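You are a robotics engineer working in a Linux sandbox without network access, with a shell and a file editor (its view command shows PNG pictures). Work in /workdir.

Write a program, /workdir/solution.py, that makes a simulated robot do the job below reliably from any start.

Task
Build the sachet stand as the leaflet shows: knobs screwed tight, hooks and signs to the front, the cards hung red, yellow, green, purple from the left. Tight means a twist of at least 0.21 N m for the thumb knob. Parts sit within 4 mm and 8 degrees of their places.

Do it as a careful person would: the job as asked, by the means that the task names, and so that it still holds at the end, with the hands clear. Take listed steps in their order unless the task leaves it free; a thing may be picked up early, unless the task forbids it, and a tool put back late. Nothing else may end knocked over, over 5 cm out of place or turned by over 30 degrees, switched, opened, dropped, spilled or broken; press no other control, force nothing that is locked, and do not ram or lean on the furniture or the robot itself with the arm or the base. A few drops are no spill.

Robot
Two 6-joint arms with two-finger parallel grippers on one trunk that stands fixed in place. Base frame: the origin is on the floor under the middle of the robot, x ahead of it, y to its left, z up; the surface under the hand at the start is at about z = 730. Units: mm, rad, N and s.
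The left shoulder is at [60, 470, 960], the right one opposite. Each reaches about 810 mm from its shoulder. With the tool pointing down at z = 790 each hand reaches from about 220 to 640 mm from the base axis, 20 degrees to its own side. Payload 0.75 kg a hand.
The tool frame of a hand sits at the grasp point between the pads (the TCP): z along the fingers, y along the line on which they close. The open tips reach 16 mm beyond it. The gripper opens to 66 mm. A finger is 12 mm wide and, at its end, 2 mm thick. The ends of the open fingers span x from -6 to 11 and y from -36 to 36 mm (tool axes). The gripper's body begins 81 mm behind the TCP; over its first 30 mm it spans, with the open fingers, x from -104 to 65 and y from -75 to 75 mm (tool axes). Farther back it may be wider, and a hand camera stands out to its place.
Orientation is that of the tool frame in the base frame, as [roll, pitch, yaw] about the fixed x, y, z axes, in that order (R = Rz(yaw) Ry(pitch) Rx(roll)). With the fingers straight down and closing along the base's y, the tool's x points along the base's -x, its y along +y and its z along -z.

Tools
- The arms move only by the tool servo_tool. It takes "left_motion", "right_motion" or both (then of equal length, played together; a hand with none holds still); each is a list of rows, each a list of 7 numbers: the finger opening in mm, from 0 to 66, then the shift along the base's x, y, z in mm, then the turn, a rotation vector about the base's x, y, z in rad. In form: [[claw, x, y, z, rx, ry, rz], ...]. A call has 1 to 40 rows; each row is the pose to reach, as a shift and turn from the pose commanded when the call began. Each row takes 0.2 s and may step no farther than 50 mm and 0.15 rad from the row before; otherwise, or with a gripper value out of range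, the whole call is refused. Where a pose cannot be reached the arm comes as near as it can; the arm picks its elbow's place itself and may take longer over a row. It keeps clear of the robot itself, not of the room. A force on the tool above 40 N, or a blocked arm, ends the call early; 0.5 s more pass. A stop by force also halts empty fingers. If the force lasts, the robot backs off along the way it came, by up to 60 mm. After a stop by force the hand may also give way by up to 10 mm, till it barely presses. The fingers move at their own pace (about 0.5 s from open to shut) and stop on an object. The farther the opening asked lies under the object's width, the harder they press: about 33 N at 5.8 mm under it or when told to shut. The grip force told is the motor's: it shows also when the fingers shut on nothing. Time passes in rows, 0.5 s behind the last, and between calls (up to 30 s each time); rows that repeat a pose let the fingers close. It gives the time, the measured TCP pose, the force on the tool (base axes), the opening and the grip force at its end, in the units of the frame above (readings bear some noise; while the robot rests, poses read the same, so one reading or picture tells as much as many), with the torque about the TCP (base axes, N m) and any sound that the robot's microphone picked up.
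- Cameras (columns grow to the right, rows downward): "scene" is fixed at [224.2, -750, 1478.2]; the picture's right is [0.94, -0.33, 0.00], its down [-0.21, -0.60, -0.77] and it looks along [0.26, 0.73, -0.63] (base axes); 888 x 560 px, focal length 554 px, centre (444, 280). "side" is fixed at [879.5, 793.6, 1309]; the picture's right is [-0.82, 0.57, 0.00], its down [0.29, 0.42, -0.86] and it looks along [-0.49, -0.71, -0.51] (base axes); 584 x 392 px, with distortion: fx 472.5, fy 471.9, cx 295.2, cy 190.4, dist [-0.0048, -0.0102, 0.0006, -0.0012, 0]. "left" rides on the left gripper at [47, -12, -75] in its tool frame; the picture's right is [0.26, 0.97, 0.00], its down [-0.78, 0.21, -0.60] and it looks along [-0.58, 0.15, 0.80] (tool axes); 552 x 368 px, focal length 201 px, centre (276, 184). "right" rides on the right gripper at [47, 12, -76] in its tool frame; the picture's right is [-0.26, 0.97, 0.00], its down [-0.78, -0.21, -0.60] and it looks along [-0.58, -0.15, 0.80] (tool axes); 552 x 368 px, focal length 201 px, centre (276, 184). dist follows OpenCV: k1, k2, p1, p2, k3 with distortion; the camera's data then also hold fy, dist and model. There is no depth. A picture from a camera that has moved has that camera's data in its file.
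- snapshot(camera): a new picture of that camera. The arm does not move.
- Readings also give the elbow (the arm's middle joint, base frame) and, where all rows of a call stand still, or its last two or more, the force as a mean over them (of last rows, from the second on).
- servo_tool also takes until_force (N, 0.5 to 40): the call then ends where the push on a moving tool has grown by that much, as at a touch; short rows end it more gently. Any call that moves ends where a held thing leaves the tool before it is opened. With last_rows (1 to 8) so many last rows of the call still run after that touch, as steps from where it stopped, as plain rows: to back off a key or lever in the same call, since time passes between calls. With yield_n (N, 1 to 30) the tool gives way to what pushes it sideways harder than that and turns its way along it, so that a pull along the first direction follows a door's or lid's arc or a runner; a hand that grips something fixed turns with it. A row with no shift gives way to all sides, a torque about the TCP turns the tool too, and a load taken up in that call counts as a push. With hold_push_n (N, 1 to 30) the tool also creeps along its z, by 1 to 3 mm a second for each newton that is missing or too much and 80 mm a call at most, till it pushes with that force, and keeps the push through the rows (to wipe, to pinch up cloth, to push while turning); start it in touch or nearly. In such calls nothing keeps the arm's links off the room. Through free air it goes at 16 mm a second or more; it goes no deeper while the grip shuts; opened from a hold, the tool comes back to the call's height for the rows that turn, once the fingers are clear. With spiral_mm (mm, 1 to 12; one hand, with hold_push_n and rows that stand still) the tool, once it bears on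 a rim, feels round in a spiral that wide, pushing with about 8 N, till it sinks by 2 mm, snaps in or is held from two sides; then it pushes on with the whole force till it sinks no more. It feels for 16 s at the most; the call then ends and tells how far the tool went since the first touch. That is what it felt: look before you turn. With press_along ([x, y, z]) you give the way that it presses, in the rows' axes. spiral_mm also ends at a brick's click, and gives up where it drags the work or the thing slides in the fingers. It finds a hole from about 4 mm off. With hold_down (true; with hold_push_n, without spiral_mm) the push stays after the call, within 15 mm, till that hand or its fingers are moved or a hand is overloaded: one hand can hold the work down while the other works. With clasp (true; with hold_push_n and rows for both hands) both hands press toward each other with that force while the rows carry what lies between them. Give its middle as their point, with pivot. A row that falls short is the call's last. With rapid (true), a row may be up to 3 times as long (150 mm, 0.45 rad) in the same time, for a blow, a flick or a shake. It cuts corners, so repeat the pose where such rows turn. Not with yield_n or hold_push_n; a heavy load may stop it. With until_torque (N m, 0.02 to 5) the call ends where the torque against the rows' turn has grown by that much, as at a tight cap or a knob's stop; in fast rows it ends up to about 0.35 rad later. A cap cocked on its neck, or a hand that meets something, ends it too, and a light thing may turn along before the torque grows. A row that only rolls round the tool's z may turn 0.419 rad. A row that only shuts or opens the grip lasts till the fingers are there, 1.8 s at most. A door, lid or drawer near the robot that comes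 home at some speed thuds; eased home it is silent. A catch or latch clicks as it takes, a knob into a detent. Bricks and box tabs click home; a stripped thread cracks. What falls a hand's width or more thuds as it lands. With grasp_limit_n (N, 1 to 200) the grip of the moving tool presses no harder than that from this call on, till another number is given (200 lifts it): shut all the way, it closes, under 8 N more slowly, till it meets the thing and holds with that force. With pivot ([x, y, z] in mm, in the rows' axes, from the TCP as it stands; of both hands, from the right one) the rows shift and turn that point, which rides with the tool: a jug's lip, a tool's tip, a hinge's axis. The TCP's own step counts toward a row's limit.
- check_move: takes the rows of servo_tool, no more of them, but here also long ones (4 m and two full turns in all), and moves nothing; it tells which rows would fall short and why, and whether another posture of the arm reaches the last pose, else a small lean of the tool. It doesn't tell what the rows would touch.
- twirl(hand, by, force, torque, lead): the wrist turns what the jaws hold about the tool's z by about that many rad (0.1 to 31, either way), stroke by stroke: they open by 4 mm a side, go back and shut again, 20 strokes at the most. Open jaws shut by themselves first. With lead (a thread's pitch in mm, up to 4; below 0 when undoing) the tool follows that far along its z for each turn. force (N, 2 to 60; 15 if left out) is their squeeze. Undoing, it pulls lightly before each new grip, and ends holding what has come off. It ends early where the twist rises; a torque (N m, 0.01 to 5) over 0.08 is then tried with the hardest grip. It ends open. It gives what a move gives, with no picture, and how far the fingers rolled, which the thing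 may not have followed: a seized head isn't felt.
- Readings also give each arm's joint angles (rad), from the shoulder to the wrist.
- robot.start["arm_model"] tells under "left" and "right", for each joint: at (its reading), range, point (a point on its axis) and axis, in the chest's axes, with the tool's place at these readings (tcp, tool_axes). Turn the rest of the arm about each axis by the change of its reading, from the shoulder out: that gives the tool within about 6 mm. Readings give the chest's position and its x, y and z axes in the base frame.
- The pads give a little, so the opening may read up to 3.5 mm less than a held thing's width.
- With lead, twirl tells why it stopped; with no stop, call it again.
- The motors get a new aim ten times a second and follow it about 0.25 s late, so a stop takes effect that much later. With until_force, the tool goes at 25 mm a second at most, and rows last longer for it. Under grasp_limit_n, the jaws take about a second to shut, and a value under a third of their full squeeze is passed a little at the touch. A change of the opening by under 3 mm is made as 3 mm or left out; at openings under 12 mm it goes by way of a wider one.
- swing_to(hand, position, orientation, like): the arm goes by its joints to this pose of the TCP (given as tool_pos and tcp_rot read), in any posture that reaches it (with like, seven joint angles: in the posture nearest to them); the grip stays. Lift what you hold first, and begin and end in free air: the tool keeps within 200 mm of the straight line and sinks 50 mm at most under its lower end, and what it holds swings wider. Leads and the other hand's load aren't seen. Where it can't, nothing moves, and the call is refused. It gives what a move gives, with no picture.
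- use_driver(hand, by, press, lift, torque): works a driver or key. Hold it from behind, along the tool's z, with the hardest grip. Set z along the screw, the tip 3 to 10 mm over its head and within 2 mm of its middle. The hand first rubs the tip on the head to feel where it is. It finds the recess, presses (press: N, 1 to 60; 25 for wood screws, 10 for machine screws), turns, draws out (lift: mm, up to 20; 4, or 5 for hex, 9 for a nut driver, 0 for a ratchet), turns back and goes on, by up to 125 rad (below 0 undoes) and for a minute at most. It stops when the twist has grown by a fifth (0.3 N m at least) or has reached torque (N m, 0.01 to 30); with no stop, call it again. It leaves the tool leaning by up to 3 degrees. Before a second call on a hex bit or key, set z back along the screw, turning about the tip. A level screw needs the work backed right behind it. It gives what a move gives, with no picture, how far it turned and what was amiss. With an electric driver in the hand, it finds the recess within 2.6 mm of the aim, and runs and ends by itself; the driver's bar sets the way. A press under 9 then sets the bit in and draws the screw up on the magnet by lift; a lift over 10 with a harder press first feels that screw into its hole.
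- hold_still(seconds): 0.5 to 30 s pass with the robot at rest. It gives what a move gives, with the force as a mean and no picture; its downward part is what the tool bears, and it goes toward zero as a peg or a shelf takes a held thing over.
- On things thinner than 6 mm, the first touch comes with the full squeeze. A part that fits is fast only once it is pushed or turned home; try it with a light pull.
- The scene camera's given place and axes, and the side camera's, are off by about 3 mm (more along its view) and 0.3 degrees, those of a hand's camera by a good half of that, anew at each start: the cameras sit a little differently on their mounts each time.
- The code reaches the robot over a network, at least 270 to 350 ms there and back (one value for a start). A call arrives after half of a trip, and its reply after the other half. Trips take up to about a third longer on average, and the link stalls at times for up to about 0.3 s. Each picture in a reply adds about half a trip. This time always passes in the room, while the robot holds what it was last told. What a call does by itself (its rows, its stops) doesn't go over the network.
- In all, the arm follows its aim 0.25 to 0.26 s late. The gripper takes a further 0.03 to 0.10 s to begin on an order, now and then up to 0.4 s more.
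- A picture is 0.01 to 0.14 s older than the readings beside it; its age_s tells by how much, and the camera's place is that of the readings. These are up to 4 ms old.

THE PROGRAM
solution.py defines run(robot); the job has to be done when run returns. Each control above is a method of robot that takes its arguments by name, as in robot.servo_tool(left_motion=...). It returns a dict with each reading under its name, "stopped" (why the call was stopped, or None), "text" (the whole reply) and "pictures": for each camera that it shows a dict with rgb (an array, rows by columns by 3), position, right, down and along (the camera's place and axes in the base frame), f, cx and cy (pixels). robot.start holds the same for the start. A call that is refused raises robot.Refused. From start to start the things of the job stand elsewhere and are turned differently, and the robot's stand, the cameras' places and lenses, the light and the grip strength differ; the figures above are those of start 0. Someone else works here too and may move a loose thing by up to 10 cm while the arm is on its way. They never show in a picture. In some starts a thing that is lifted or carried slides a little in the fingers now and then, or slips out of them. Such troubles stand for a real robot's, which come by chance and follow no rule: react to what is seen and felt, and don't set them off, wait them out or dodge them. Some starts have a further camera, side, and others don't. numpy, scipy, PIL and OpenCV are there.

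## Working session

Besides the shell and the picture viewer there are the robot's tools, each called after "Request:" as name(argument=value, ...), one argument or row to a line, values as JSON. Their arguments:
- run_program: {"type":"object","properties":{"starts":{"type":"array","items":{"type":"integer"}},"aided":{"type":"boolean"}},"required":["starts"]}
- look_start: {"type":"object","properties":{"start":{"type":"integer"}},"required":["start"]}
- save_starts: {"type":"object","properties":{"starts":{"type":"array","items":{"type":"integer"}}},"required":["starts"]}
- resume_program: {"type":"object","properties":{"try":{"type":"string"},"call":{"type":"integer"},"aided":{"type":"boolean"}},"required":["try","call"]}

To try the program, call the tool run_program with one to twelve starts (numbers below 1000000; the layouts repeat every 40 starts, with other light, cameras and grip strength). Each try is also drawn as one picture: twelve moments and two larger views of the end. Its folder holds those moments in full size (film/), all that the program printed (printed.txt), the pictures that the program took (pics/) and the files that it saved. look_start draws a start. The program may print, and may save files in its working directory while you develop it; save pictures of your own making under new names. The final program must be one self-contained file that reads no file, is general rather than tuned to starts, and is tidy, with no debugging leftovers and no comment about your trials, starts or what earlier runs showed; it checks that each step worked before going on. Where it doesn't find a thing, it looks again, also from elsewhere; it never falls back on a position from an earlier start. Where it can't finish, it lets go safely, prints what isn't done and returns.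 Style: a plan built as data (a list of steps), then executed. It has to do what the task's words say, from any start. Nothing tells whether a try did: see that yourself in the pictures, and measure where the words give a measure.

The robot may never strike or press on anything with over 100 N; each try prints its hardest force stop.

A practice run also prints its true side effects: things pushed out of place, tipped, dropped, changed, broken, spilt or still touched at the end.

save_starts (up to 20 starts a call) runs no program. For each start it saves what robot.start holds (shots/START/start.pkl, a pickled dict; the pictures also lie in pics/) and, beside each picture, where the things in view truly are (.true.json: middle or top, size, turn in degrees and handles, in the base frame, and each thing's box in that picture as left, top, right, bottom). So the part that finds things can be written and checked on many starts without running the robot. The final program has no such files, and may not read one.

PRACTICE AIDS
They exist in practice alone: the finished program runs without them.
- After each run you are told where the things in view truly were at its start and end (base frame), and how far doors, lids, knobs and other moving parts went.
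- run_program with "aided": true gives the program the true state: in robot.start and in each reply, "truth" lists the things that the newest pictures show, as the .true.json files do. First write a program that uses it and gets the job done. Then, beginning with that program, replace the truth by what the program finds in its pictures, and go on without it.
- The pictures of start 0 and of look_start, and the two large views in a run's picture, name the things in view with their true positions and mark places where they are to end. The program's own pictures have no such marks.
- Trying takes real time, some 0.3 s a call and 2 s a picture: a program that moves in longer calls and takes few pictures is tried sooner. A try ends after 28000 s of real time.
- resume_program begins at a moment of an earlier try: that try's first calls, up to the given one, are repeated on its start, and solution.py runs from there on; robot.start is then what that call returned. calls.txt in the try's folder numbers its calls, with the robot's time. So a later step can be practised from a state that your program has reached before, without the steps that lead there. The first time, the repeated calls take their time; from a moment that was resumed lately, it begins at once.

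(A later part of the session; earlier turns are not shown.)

Request:
run_program(
  starts=[49,62,69,46,47,43,44,45,48,51,52,54],
  aided=true,
)

```text
start 49: the program ran to its end; ended at 2473 s after 1150 calls; force stops 20, the hardest at 40 N; side effects: none; picture: runs/044_start49/film.png
truly, at the start (base frame, mm): sachet stand foot middle [524.0, -112.0, 755.0], turned 91.0 degrees; sachet price plate middle [335.0, -420.0, 764.0], turned -97.0 degrees; cross bar middle [614.0, 318.0, 750.0], turned -3.0 degrees; square post middle [591.0, 244.0, 851.0], turned -91.0 degrees; square post middle [589.0, 174.0, 851.0], turned -91.0 degrees; display hook middle [484.0, 262.0, 743.0], turned 88.0 degrees; display hook middle [404.0, 195.0, 754.0], turned -91.0 degrees; display hook middle [403.0, 147.0, 754.0], turned -91.0 degrees; display hook middle [402.0, 99.0, 754.0], turned -91.0 degrees; spice header middle [424.0, -430.0, 769.0], turned -97.0 degrees; chilli sachet card middle [552.0, -413.0, 813.0], turned -97.0 degrees; turmeric sachet card middle [537.0, -540.0, 813.0], turned -97.0 degrees; mint sachet card middle [559.0, -349.0, 813.0], turned -97.0 degrees; masala sachet card middle [545.0, -477.0, 813.0], turned -97.0 degrees; thumb knob middle [593.0, 109.0, 746.0], turned -91.0 degrees; thumb knob middle [540.0, 123.0, 746.0], turned 89.0 degrees
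truly, at the end (base frame, mm): sachet stand foot middle [331.0, -113.0, 755.0], turned -91.0 degrees; sachet price plate middle [284.0, -113.0, 764.0], turned -91.0 degrees; cross bar middle [361.0, -113.0, 945.0], turned -90.0 degrees; square post middle [360.0, -248.0, 851.0], turned 179.0 degrees; square post middle [363.0, 20.0, 851.0], turned 179.0 degrees; display hook middle [323.0, -20.0, 953.0], turned -90.0 degrees; display hook middle [323.0, -144.0, 954.0], turned -90.0 degrees; display hook middle [323.0, -206.0, 954.0], turned -90.0 degrees; display hook middle [323.0, -82.0, 954.0], turned -90.0 degrees; spice header middle [424.0, -430.0, 769.0], turned -97.0 degrees; chilli sachet card middle [319.0, -20.0, 897.0], turned -90.0 degrees; turmeric sachet card middle [364.0, -84.0, 745.0], turned -90.0 degrees; mint sachet card middle [559.0, -349.0, 813.0], turned -97.0 degrees; masala sachet card middle [545.0, -477.0, 813.0], turned -97.0 degrees; thumb knob middle [363.0, 20.0, 960.0], turned -127.0 degrees; thumb knob middle [360.0, -247.0, 960.0], turned -129.0 degrees
failed at 17 hang the yellow card

start 62: the program ran to its end; ended at 1530 s after 783 calls; force stops 2, the hardest at 40 N; side effects: none; picture: runs/044_start62/film.png
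truly, at the start (base frame, mm): sachet stand foot middle [482.0, -1.0, 755.0], turned 179.0 degrees; sachet price plate middle [369.0, -277.0, 764.0], turned -89.0 degrees; cross bar middle [507.0, 482.0, 753.0], turned -4.0 degrees; square post middle [614.0, 422.0, 851.0], turned -94.0 degrees; square post middle [609.0, 352.0, 851.0], turned -94.0 degrees; display hook middle [428.0, 429.0, 754.0], turned -94.0 degrees; display hook middle [425.0, 382.0, 754.0], turned -94.0 degrees; display hook middle [422.0, 334.0, 754.0], turned -94.0 degrees; display hook middle [422.0, 257.0, 742.0], turned 76.0 degrees; spice header middle [459.0, -275.0, 769.0], turned -89.0 degrees; chilli sachet card middle [584.0, -241.0, 813.0], turned -89.0 degrees; turmeric sachet card middle [587.0, -368.0, 813.0], turned -89.0 degrees; mint sachet card middle [582.0, -177.0, 813.0], turned -89.0 degrees; masala sachet card middle [585.0, -305.0, 813.0], turned -89.0 degrees; thumb knob middle [610.0, 287.0, 746.0], turned -94.0 degrees; thumb knob middle [540.0, 292.0, 746.0], turned -94.0 degrees
truly, at the end (base frame, mm): sachet stand foot middle [363.0, 16.0, 755.0], turned -92.0 degrees; sachet price plate middle [319.0, 17.0, 764.0], turned -92.0 degrees; cross bar middle [393.0, 15.0, 945.0], turned -92.0 degrees; square post middle [397.0, 149.0, 851.0], turned -92.0 degrees; square post middle [390.0, -119.0, 851.0], turned 177.0 degrees; display hook middle [356.0, 47.0, 954.0], turned -92.0 degrees; display hook middle [354.0, -16.0, 954.0], turned -91.0 degrees; display hook middle [353.0, -78.0, 954.0], turned -91.0 degrees; display hook middle [423.0, 253.0, 739.0], turned 152.0 degrees; spice header middle [460.0, -275.0, 769.0], turned -89.0 degrees; chilli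 sachet card middle [584.0, -241.0, 813.0], turned -89.0 degrees; turmeric sachet card middle [587.0, -368.0, 813.0], turned -89.0 degrees; mint sachet card middle [583.0, -177.0, 813.0], turned -89.0 degrees; masala sachet card middle [585.0, -304.0, 813.0], turned -89.0 degrees; thumb knob middle [397.0, 149.0, 960.0], turned 140.0 degrees; thumb knob middle [390.0, -119.0, 960.0], turned 49.0 degrees
failed at 15 put a hook into hole 1

start 69: the program ran to its end; ended at 1513 s after 753 calls; force stops 0; side effects: none; picture: runs/044_start69/film.png
truly, at the start (base frame, mm): sachet stand foot middle [457.0, -10.0, 755.0], turned -103.0 degrees; sachet price plate middle [280.0, -330.0, 764.0], turned -89.0 degrees; cross bar middle [407.0, 444.0, 753.0], turned -5.0 degrees; square post middle [512.0, 382.0, 851.0], turned -95.0 degrees; square post middle [507.0, 313.0, 851.0], turned -95.0 degrees; display hook middle [343.0, 370.0, 755.0], turned -178.0 degrees; display hook middle [323.0, 344.0, 754.0], turned -95.0 degrees; display hook middle [319.0, 297.0, 754.0], turned -95.0 degrees; display hook middle [315.0, 249.0, 754.0], turned -95.0 degrees; spice header middle [370.0, -329.0, 769.0], turned -89.0 degrees; chilli sachet card middle [495.0, -295.0, 813.0], turned -89.0 degrees; turmeric sachet card middle [496.0, -423.0, 813.0], turned -89.0 degrees; mint sachet card middle [494.0, -231.0, 813.0], turned -89.0 degrees; masala sachet card middle [496.0, -359.0, 813.0], turned -89.0 degrees; thumb knob middle [497.0, 238.0, 746.0], turned -38.0 degrees; thumb knob middle [437.0, 253.0, 746.0], turned -95.0 degrees
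truly, at the end (base frame, mm): sachet stand foot middle [280.0, 13.0, 755.0], turned -87.0 degrees; sachet price plate middle [234.0, 10.0, 764.0], turned -87.0 degrees; cross bar middle [309.0, 13.0, 945.0], turned -88.0 degrees; square post middle [317.0, -120.0, 851.0], turned -88.0 degrees; square post middle [303.0, 148.0, 851.0], turned -88.0 degrees; display hook middle [345.0, 368.0, 755.0], turned -177.0 degrees; display hook middle [270.0, 42.0, 954.0], turned -88.0 degrees; display hook middle [275.0, -81.0, 954.0], turned -88.0 degrees; display hook middle [273.0, -19.0, 954.0], turned -88.0 degrees; spice header middle [371.0, -329.0, 769.0], turned -89.0 degrees; chilli sachet card middle [495.0, -295.0, 813.0], turned -89.0 degrees; turmeric sachet card middle [497.0, -423.0, 813.0], turned -89.0 degrees; mint sachet card middle [494.0, -231.0, 813.0], turned -89.0 degrees; masala sachet card middle [496.0, -359.0, 813.0], turned -89.0 degrees; thumb knob middle [302.0, 148.0, 960.0], turned -128.0 degrees; thumb knob middle [316.0, -120.0, 960.0], turned 138.0 degrees
failed at 15 put a hook into hole 1

start 46: the program did not end by itself; ended at 216 s after 72 calls; force stops 1, the hardest at 40 N; side effects: sachet foot is still touched; picture: runs/044_start46/film.png
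truly, at the start (base frame, mm): sachet stand foot middle [484.0, -24.0, 755.0], turned 10.0 degrees; sachet price plate middle [399.0, -277.0, 764.0], turned -100.0 degrees; cross bar middle [526.0, 427.0, 753.0], turned 167.0 degrees; square post middle [605.0, 354.0, 851.0], turned -93.0 degrees; square post middle [601.0, 285.0, 851.0], turned -93.0 degrees; display hook middle [419.0, 361.0, 754.0], turned -93.0 degrees; display hook middle [417.0, 313.0, 754.0], turned -93.0 degrees; display hook middle [435.0, 272.0, 749.0], turned -92.0 degrees; display hook middle [411.0, 217.0, 754.0], turned -93.0 degrees; spice header middle [487.0, -293.0, 769.0], turned -100.0 degrees; chilli sachet card middle [616.0, -283.0, 813.0], turned -100.0 degrees; turmeric sachet card middle [594.0, -409.0, 813.0], turned -100.0 degrees; mint sachet card middle [627.0, -220.0, 813.0], turned -100.0 degrees; masala sachet card middle [605.0, -346.0, 813.0], turned -100.0 degrees; thumb knob middle [602.0, 219.0, 746.0], turned -93.0 degrees; thumb knob middle [532.0, 224.0, 746.0], turned -93.0 degrees
truly, at the end (base frame, mm): sachet stand foot middle [487.0, 9.0, 755.0], turned -5.0 degrees; sachet price plate middle [399.0, -277.0, 764.0], turned -100.0 degrees; cross bar middle [526.0, 427.0, 753.0], turned 167.0 degrees; square post middle [605.0, 354.0, 851.0], turned -92.0 degrees; square post middle [601.0, 285.0, 851.0], turned -93.0 degrees; display hook middle [419.0, 361.0, 754.0], turned -93.0 degrees; display hook middle [417.0, 313.0, 754.0], turned -93.0 degrees; display hook middle [435.0, 272.0, 749.0], turned -92.0 degrees; display hook middle [411.0, 217.0, 754.0], turned -93.0 degrees; spice header middle [487.0, -293.0, 769.0], turned -100.0 degrees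; chilli sachet card middle [616.0, -283.0, 813.0], turned -100.0 degrees; turmeric sachet card middle [594.0, -409.0, 813.0], turned -100.0 degrees; mint sachet card middle [627.0, -220.0, 813.0], turned -100.0 degrees; masala sachet card middle [605.0, -346.0, 813.0], turned -100.0 degrees; thumb knob middle [602.0, 219.0, 746.0], turned -93.0 degrees; thumb knob middle [532.0, 224.0, 746.0], turned -93.0 degrees

start 47: the program ran to its end; ended at 2094 s after 893 calls; force stops 2, the hardest at 40 N; side effects: none; picture: runs/044_start47/film.png
truly, at the start (base frame, mm): sachet stand foot middle [513.0, -16.0, 755.0], turned -16.0 degrees; sachet price plate middle [393.0, -315.0, 764.0], turned -82.0 degrees; cross bar middle [495.0, 468.0, 753.0], turned 7.0 degrees; square post middle [611.0, 429.0, 851.0], turned -83.0 degrees; square post middle [620.0, 360.0, 851.0], turned -83.0 degrees; display hook middle [427.0, 400.0, 754.0], turned -83.0 degrees; display hook middle [433.0, 353.0, 754.0], turned -83.0 degrees; display hook middle [440.0, 305.0, 754.0], turned -83.0 degrees; display hook middle [470.0, 268.0, 749.0], turned -90.0 degrees; spice header middle [482.0, -303.0, 769.0], turned -82.0 degrees; chilli sachet card middle [602.0, -255.0, 813.0], turned -82.0 degrees; turmeric sachet card middle [619.0, -381.0, 813.0], turned -82.0 degrees; mint sachet card middle [593.0, -191.0, 813.0], turned -82.0 degrees; masala sachet card middle [610.0, -318.0, 813.0], turned -82.0 degrees; thumb knob middle [633.0, 296.0, 746.0], turned -83.0 degrees; thumb knob middle [580.0, 274.0, 746.0], turned -118.0 degrees
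truly, at the end (base frame, mm): sachet stand foot middle [382.0, -6.0, 755.0], turned -90.0 degrees; sachet price plate middle [335.0, -7.0, 764.0], turned -90.0 degrees; cross bar middle [411.0, -6.0, 945.0], turned -89.0 degrees; square post middle [413.0, -140.0, 851.0], turned -180.0 degrees; square post middle [410.0, 128.0, 851.0], turned -90.0 degrees; display hook middle [372.0, 87.0, 953.0], turned -89.0 degrees; display hook middle [372.0, 25.0, 953.0], turned -89.0 degrees; display hook middle [373.0, -99.0, 953.0], turned -89.0 degrees; display hook middle [373.0, -37.0, 953.0], turned -89.0 degrees; spice header middle [418.0, -5.0, 972.0], turned -89.0 degrees; chilli sachet card middle [363.0, 87.0, 897.0], turned -87.0 degrees; turmeric sachet card middle [364.0, 25.0, 897.0], turned -89.0 degrees; mint sachet card middle [367.0, -37.0, 897.0], turned -87.0 degrees; masala sachet card middle [368.0, -99.0, 897.0], turned -89.0 degrees; thumb knob middle [409.0, 128.0, 960.0], turned 141.0 degrees; thumb knob middle [413.0, -140.0, 967.0], turned -97.0 degrees
done; cpu 161

start 43: the program ran to its end; ended at 2209 s after 1011 calls; force stops 8, the hardest at 40 N; side effects: none; picture: runs/044_start43/film.png
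truly, at the start (base frame, mm): sachet stand foot middle [433.0, -70.0, 755.0], turned -153.0 degrees; sachet price plate middle [326.0, -387.0, 764.0], turned -83.0 degrees; cross bar middle [419.0, 386.0, 753.0], turned 7.0 degrees; square post middle [534.0, 347.0, 851.0], turned -83.0 degrees; square post middle [542.0, 277.0, 851.0], turned -83.0 degrees; display hook middle [350.0, 320.0, 754.0], turned -83.0 degrees; display hook middle [356.0, 272.0, 754.0], turned -83.0 degrees; display hook middle [382.0, 227.0, 749.0], turned -83.0 degrees; display hook middle [367.0, 177.0, 754.0], turned -83.0 degrees; spice header middle [415.0, -376.0, 769.0], turned -83.0 degrees; chilli sachet card middle [536.0, -330.0, 813.0], turned -83.0 degrees; turmeric sachet card middle [551.0, -457.0, 813.0], turned -83.0 degrees; mint sachet card middle [528.0, -266.0, 813.0], turned -83.0 degrees; masala sachet card middle [543.0, -393.0, 813.0], turned -83.0 degrees; thumb knob middle [540.0, 215.0, 746.0], turned -83.0 degrees; thumb knob middle [485.0, 205.0, 746.0], turned -83.0 degrees
truly, at the end (base frame, mm): sachet stand foot middle [313.0, -52.0, 755.0], turned -90.0 degrees; sachet price plate middle [266.0, -52.0, 764.0], turned -90.0 degrees; cross bar middle [341.0, -52.0, 945.0], turned -91.0 degrees; square post middle [341.0, -186.0, 851.0], turned -91.0 degrees; square post middle [343.0, 82.0, 851.0], turned -91.0 degrees; display hook middle [304.0, 41.0, 953.0], turned -91.0 degrees; display hook middle [303.0, -21.0, 953.0], turned -91.0 degrees; display hook middle [302.0, -145.0, 953.0], turned -91.0 degrees; display hook middle [303.0, -83.0, 953.0], turned -91.0 degrees; spice header middle [351.0, -53.0, 972.0], turned -91.0 degrees; chilli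 sachet card middle [299.0, 41.0, 897.0], turned -91.0 degrees; turmeric sachet card middle [297.0, -21.0, 897.0], turned -92.0 degrees; mint sachet card middle [298.0, -84.0, 897.0], turned -91.0 degrees; masala sachet card middle [298.0, -146.0, 897.0], turned -90.0 degrees; thumb knob middle [341.0, -187.0, 960.0], turned 141.0 degrees; thumb knob middle [342.0, 83.0, 960.0], turned -173.0 degrees
done; cpu 162

start 44: the program ran to its end; ended at 563 s after 273 calls; force stops 1, the hardest at 40 N; side effects: none; picture: runs/044_start44/film.png
truly, at the start (base frame, mm): sachet stand foot middle [514.0, -196.0, 755.0], turned -166.0 degrees; sachet price plate middle [387.0, -526.0, 764.0], turned -77.0 degrees; cross bar middle [637.0, 270.0, 741.0], turned -89.0 degrees; square post middle [583.0, 206.0, 851.0], turned -89.0 degrees; square post middle [585.0, 136.0, 851.0], turned -89.0 degrees; display hook middle [425.0, 225.0, 743.0], turned -114.0 degrees; display hook middle [399.0, 149.0, 754.0], turned -89.0 degrees; display hook middle [400.0, 101.0, 754.0], turned -89.0 degrees; display hook middle [443.0, 57.0, 749.0], turned 91.0 degrees; spice header middle [475.0, -506.0, 769.0], turned -77.0 degrees; chilli sachet card middle [589.0, -447.0, 813.0], turned -77.0 degrees; turmeric sachet card middle [618.0, -572.0, 813.0], turned -77.0 degrees; mint sachet card middle [575.0, -384.0, 813.0], turned -77.0 degrees; masala sachet card middle [603.0, -509.0, 813.0], turned -77.0 degrees; thumb knob middle [591.0, 71.0, 746.0], turned -89.0 degrees; thumb knob middle [521.0, 70.0, 746.0], turned -89.0 degrees
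truly, at the end (base frame, mm): sachet stand foot middle [368.0, -185.0, 755.0], turned -92.0 degrees; sachet price plate middle [321.0, -184.0, 764.0], turned -92.0 degrees; cross bar middle [637.0, 270.0, 741.0], turned -89.0 degrees; square post middle [392.0, -320.0, 851.0], turned -92.0 degrees; square post middle [403.0, -53.0, 851.0], turned 178.0 degrees; display hook middle [425.0, 225.0, 743.0], turned -114.0 degrees; display hook middle [399.0, 149.0, 754.0], turned -89.0 degrees; display hook middle [400.0, 101.0, 754.0], turned -89.0 degrees; display hook middle [443.0, 56.0, 749.0], turned 91.0 degrees; spice header middle [474.0, -506.0, 769.0], turned -77.0 degrees; chilli sachet card middle [589.0, -447.0, 813.0], turned -77.0 degrees; turmeric sachet card middle [618.0, -572.0, 813.0], turned -77.0 degrees; mint sachet card middle [575.0, -384.0, 813.0], turned -77.0 degrees; masala sachet card middle [603.0, -509.0, 813.0], turned -77.0 degrees; thumb knob middle [591.0, 71.0, 746.0], turned -89.0 degrees; thumb knob middle [521.0, 69.0, 746.0], turned -89.0 degrees
failed at 7 lay the cross bar on the posts

start 45: the program ran to its end; ended at 739 s after 357 calls; force stops 1, the hardest at 40 N; side effects: sachet bar is still touched; picture: runs/044_start45/film.png
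truly, at the start (base frame, mm): sachet stand foot middle [432.0, -127.0, 755.0], turned -17.0 degrees; sachet price plate middle [338.0, -502.0, 764.0], turned -79.0 degrees; cross bar middle [493.0, 281.0, 745.0], turned 77.0 degrees; square post middle [549.0, 218.0, 851.0], turned -97.0 degrees; square post middle [541.0, 148.0, 851.0], turned -97.0 degrees; display hook middle [364.0, 234.0, 754.0], turned -97.0 degrees; display hook middle [358.0, 187.0, 754.0], turned -97.0 degrees; display hook middle [353.0, 139.0, 754.0], turned -97.0 degrees; display hook middle [347.0, 91.0, 754.0], turned -97.0 degrees; spice header middle [426.0, -484.0, 769.0], turned -79.0 degrees; chilli sachet card middle [543.0, -429.0, 813.0], turned -79.0 degrees; turmeric sachet card middle [568.0, -554.0, 813.0], turned -79.0 degrees; mint sachet card middle [531.0, -366.0, 813.0], turned -79.0 degrees; masala sachet card middle [555.0, -492.0, 813.0], turned -79.0 degrees; thumb knob middle [517.0, 77.0, 746.0], turned -45.0 degrees; thumb knob middle [468.0, 91.0, 746.0], turned -97.0 degrees
truly, at the end (base frame, mm): sachet stand foot middle [316.0, -160.0, 755.0], turned -91.0 degrees; sachet price plate middle [271.0, -159.0, 764.0], turned -91.0 degrees; cross bar middle [210.0, 403.0, 1021.0], turned 179.0 degrees; square post middle [342.0, -295.0, 851.0], turned -91.0 degrees; square post middle [349.0, -27.0, 851.0], turned -91.0 degrees; display hook middle [364.0, 234.0, 754.0], turned -97.0 degrees; display hook middle [359.0, 187.0, 754.0], turned -97.0 degrees; display hook middle [353.0, 139.0, 754.0], turned -97.0 degrees; display hook middle [347.0, 91.0, 754.0], turned -97.0 degrees; spice header middle [427.0, -484.0, 769.0], turned -79.0 degrees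; chilli sachet card middle [543.0, -429.0, 813.0], turned -79.0 degrees; turmeric sachet card middle [568.0, -554.0, 813.0], turned -79.0 degrees; mint sachet card middle [531.0, -366.0, 813.0], turned -79.0 degrees; masala sachet card middle [556.0, -492.0, 813.0], turned -79.0 degrees; thumb knob middle [518.0, 76.0, 746.0], turned -45.0 degrees; thumb knob middle [469.0, 91.0, 746.0], turned -97.0 degrees
failed at 7 lay the cross bar on the posts

start 48: the program ran to its end; ended at 1505 s after 683 calls; force stops 5, the hardest at 40 N; side effects: none; picture: runs/044_start48/film.png
truly, at the start (base frame, mm): sachet stand foot middle [440.0, -105.0, 755.0], turned -175.0 degrees; sachet price plate middle [331.0, -441.0, 764.0], turned -88.0 degrees; cross bar middle [445.0, 350.0, 753.0], turned -6.0 degrees; square post middle [549.0, 286.0, 851.0], turned -96.0 degrees; square post middle [542.0, 216.0, 851.0], turned -96.0 degrees; display hook middle [364.0, 301.0, 754.0], turned -96.0 degrees; display hook middle [359.0, 253.0, 754.0], turned -96.0 degrees; display hook middle [354.0, 205.0, 754.0], turned -96.0 degrees; display hook middle [349.0, 157.0, 754.0], turned -96.0 degrees; spice header middle [421.0, -437.0, 769.0], turned -88.0 degrees; chilli sachet card middle [545.0, -400.0, 813.0], turned -88.0 degrees; turmeric sachet card middle [550.0, -528.0, 813.0], turned -88.0 degrees; mint sachet card middle [542.0, -336.0, 813.0], turned -88.0 degrees; masala sachet card middle [547.0, -464.0, 813.0], turned -88.0 degrees; thumb knob middle [540.0, 151.0, 746.0], turned -96.0 degrees; thumb knob middle [470.0, 158.0, 746.0], turned -96.0 degrees
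truly, at the end (base frame, mm): sachet stand foot middle [380.0, -79.0, 755.0], turned -88.0 degrees; sachet price plate middle [336.0, -81.0, 764.0], turned -88.0 degrees; cross bar middle [406.0, -76.0, 947.0], turned -88.0 degrees; square post middle [412.0, -211.0, 856.0], turned -89.0 degrees; square post middle [405.0, 57.0, 851.0], turned -89.0 degrees; display hook middle [364.0, 301.0, 754.0], turned -96.0 degrees; display hook middle [359.0, 253.0, 754.0], turned -96.0 degrees; display hook middle [354.0, 205.0, 754.0], turned -96.0 degrees; display hook middle [349.0, 157.0, 754.0], turned -96.0 degrees; spice header middle [421.0, -437.0, 769.0], turned -88.0 degrees; chilli sachet card middle [545.0, -400.0, 813.0], turned -88.0 degrees; turmeric sachet card middle [550.0, -528.0, 813.0], turned -88.0 degrees; mint sachet card middle [542.0, -336.0, 813.0], turned -88.0 degrees; masala sachet card middle [547.0, -464.0, 813.0], turned -88.0 degrees; thumb knob middle [411.0, -209.0, 965.0], turned 143.0 degrees; thumb knob middle [404.0, 58.0, 960.0], turned 137.0 degrees
failed at 11 screw the left knob tight

start 51: the program ran to its end; ended at 1071 s after 535 calls; force stops 0; side effects: none; picture: runs/044_start51/film.png
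truly, at the start (base frame, mm): sachet stand foot middle [396.0, -42.0, 755.0], turned -167.0 degrees; sachet price plate middle [294.0, -419.0, 764.0], turned -86.0 degrees; cross bar middle [405.0, 368.0, 753.0], turned -6.0 degrees; square post middle [509.0, 304.0, 851.0], turned -96.0 degrees; square post middle [501.0, 234.0, 851.0], turned -96.0 degrees; display hook middle [324.0, 319.0, 754.0], turned -96.0 degrees; display hook middle [318.0, 271.0, 754.0], turned -96.0 degrees; display hook middle [313.0, 223.0, 754.0], turned -96.0 degrees; display hook middle [308.0, 175.0, 754.0], turned -96.0 degrees; spice header middle [384.0, -413.0, 769.0], turned -86.0 degrees; chilli sachet card middle [507.0, -372.0, 813.0], turned -86.0 degrees; turmeric sachet card middle [515.0, -500.0, 813.0], turned -86.0 degrees; mint sachet card middle [502.0, -309.0, 813.0], turned -86.0 degrees; masala sachet card middle [511.0, -436.0, 813.0], turned -86.0 degrees; thumb knob middle [481.0, 155.0, 746.0], turned 52.0 degrees; thumb knob middle [430.0, 177.0, 746.0], turned -96.0 degrees
truly, at the end (base frame, mm): sachet stand foot middle [318.0, -149.0, 758.0], turned -87.0 degrees; sachet price plate middle [270.0, -152.0, 767.0], turned -87.0 degrees; cross bar middle [348.0, -143.0, 948.0], turned -87.0 degrees; square post middle [356.0, -279.0, 857.0], turned -87.0 degrees; square post middle [340.0, -12.0, 851.0], turned -87.0 degrees; display hook middle [324.0, 318.0, 754.0], turned -96.0 degrees; display hook middle [319.0, 270.0, 754.0], turned -96.0 degrees; display hook middle [314.0, 223.0, 754.0], turned -96.0 degrees; display hook middle [309.0, 175.0, 754.0], turned -96.0 degrees; spice header middle [387.0, -419.0, 769.0], turned -85.0 degrees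; chilli sachet card middle [509.0, -375.0, 813.0], turned -84.0 degrees; turmeric sachet card middle [521.0, -502.0, 813.0], turned -84.0 degrees; mint sachet card middle [502.0, -311.0, 813.0], turned -84.0 degrees; masala sachet card middle [515.0, -439.0, 813.0], turned -84.0 degrees; thumb knob middle [356.0, -277.0, 966.0], turned -98.0 degrees; thumb knob middle [431.0, 176.0, 746.0], turned -96.0 degrees
failed at 9 screw the right knob tight

start 52: the program ran to its end; ended at 2050 s after 997 calls; force stops 3, the hardest at 43 N; side effects: sachet hook is still touched; picture: runs/044_start52/film.png
truly, at the start (base frame, mm): sachet stand foot middle [444.0, -26.0, 755.0], turned 28.0 degrees; sachet price plate middle [334.0, -375.0, 764.0], turned -84.0 degrees; cross bar middle [452.0, 419.0, 745.0], turned 98.0 degrees; square post middle [554.0, 337.0, 851.0], turned -87.0 degrees; square post middle [558.0, 267.0, 851.0], turned -87.0 degrees; display hook middle [369.0, 322.0, 754.0], turned -87.0 degrees; display hook middle [372.0, 274.0, 754.0], turned -87.0 degrees; display hook middle [374.0, 226.0, 754.0], turned -87.0 degrees; display hook middle [377.0, 178.0, 754.0], turned -87.0 degrees; spice header middle [423.0, -367.0, 769.0], turned -84.0 degrees; chilli sachet card middle [545.0, -323.0, 813.0], turned -84.0 degrees; turmeric sachet card middle [557.0, -450.0, 813.0], turned -84.0 degrees; mint sachet card middle [538.0, -259.0, 813.0], turned -84.0 degrees; masala sachet card middle [551.0, -386.0, 813.0], turned -84.0 degrees; thumb knob middle [567.0, 203.0, 746.0], turned -87.0 degrees; thumb knob middle [497.0, 199.0, 746.0], turned -87.0 degrees
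truly, at the end (base frame, mm): sachet stand foot middle [321.0, -54.0, 755.0], turned -91.0 degrees; sachet price plate middle [277.0, -53.0, 764.0], turned -91.0 degrees; cross bar middle [350.0, -54.0, 945.0], turned -91.0 degrees; square post middle [348.0, -188.0, 851.0], turned -92.0 degrees; square post middle [355.0, 80.0, 851.0], turned -92.0 degrees; display hook middle [310.0, -146.0, 954.0], turned -91.0 degrees; display hook middle [266.0, 527.0, 1021.0], turned 5.0 degrees; display hook middle [312.0, -84.0, 954.0], turned -91.0 degrees; display hook middle [383.0, 241.0, 753.0], turned -97.0 degrees; spice header middle [423.0, -367.0, 769.0], turned -84.0 degrees; chilli sachet card middle [544.0, -323.0, 813.0], turned -84.0 degrees; turmeric sachet card middle [557.0, -450.0, 813.0], turned -84.0 degrees; mint sachet card middle [538.0, -259.0, 813.0], turned -84.0 degrees; masala sachet card middle [550.0, -386.0, 813.0], turned -84.0 degrees; thumb knob middle [355.0, 80.0, 960.0], turned 140.0 degrees; thumb knob middle [348.0, -188.0, 960.0], turned -131.0 degrees
failed at 14 put a hook into hole 2

start 54: the program ran to its end; ended at 2242 s after 1085 calls; force stops 2, the hardest at 40 N; side effects: none; picture: runs/044_start54/film.png
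truly, at the start (base frame, mm): sachet stand foot middle [432.0, -65.0, 755.0], turned 6.0 degrees; sachet price plate middle [330.0, -325.0, 764.0], turned -102.0 degrees; cross bar middle [543.0, 410.0, 744.0], turned 15.0 degrees; square post middle [575.0, 315.0, 851.0], turned -95.0 degrees; square post middle [570.0, 245.0, 851.0], turned -95.0 degrees; display hook middle [390.0, 325.0, 754.0], turned -95.0 degrees; display hook middle [386.0, 277.0, 754.0], turned -95.0 degrees; display hook middle [382.0, 229.0, 754.0], turned -95.0 degrees; display hook middle [379.0, 181.0, 754.0], turned -95.0 degrees; spice header middle [418.0, -344.0, 769.0], turned -102.0 degrees; chilli sachet card middle [546.0, -339.0, 813.0], turned -102.0 degrees; turmeric sachet card middle [519.0, -464.0, 813.0], turned -102.0 degrees; mint sachet card middle [560.0, -277.0, 813.0], turned -102.0 degrees; masala sachet card middle [533.0, -402.0, 813.0], turned -102.0 degrees; thumb knob middle [562.0, 170.0, 746.0], turned -5.0 degrees; thumb knob middle [500.0, 185.0, 746.0], turned -95.0 degrees
truly, at the end (base frame, mm): sachet stand foot middle [318.0, -32.0, 755.0], turned -89.0 degrees; sachet price plate middle [271.0, -33.0, 764.0], turned -89.0 degrees; cross bar middle [348.0, -32.0, 945.0], turned -89.0 degrees; square post middle [351.0, -165.0, 851.0], turned -90.0 degrees; square post middle [346.0, 103.0, 851.0], turned -90.0 degrees; display hook middle [310.0, -2.0, 954.0], turned -89.0 degrees; display hook middle [312.0, -125.0, 954.0], turned -89.0 degrees; display hook middle [311.0, -63.0, 954.0], turned -89.0 degrees; display hook middle [309.0, 61.0, 954.0], turned -89.0 degrees; spice header middle [417.0, -345.0, 769.0], turned -102.0 degrees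; chilli sachet card middle [306.0, -41.0, 759.0], turned -172.0 degrees; turmeric sachet card middle [520.0, -465.0, 813.0], turned -102.0 degrees; mint sachet card middle [559.0, -277.0, 813.0], turned -102.0 degrees; masala sachet card middle [533.0, -402.0, 813.0], turned -102.0 degrees; thumb knob middle [346.0, 103.0, 960.0], turned -171.0 degrees; thumb knob middle [351.0, -165.0, 960.0], turned 144.0 degrees
failed at 16 hang the red card
```

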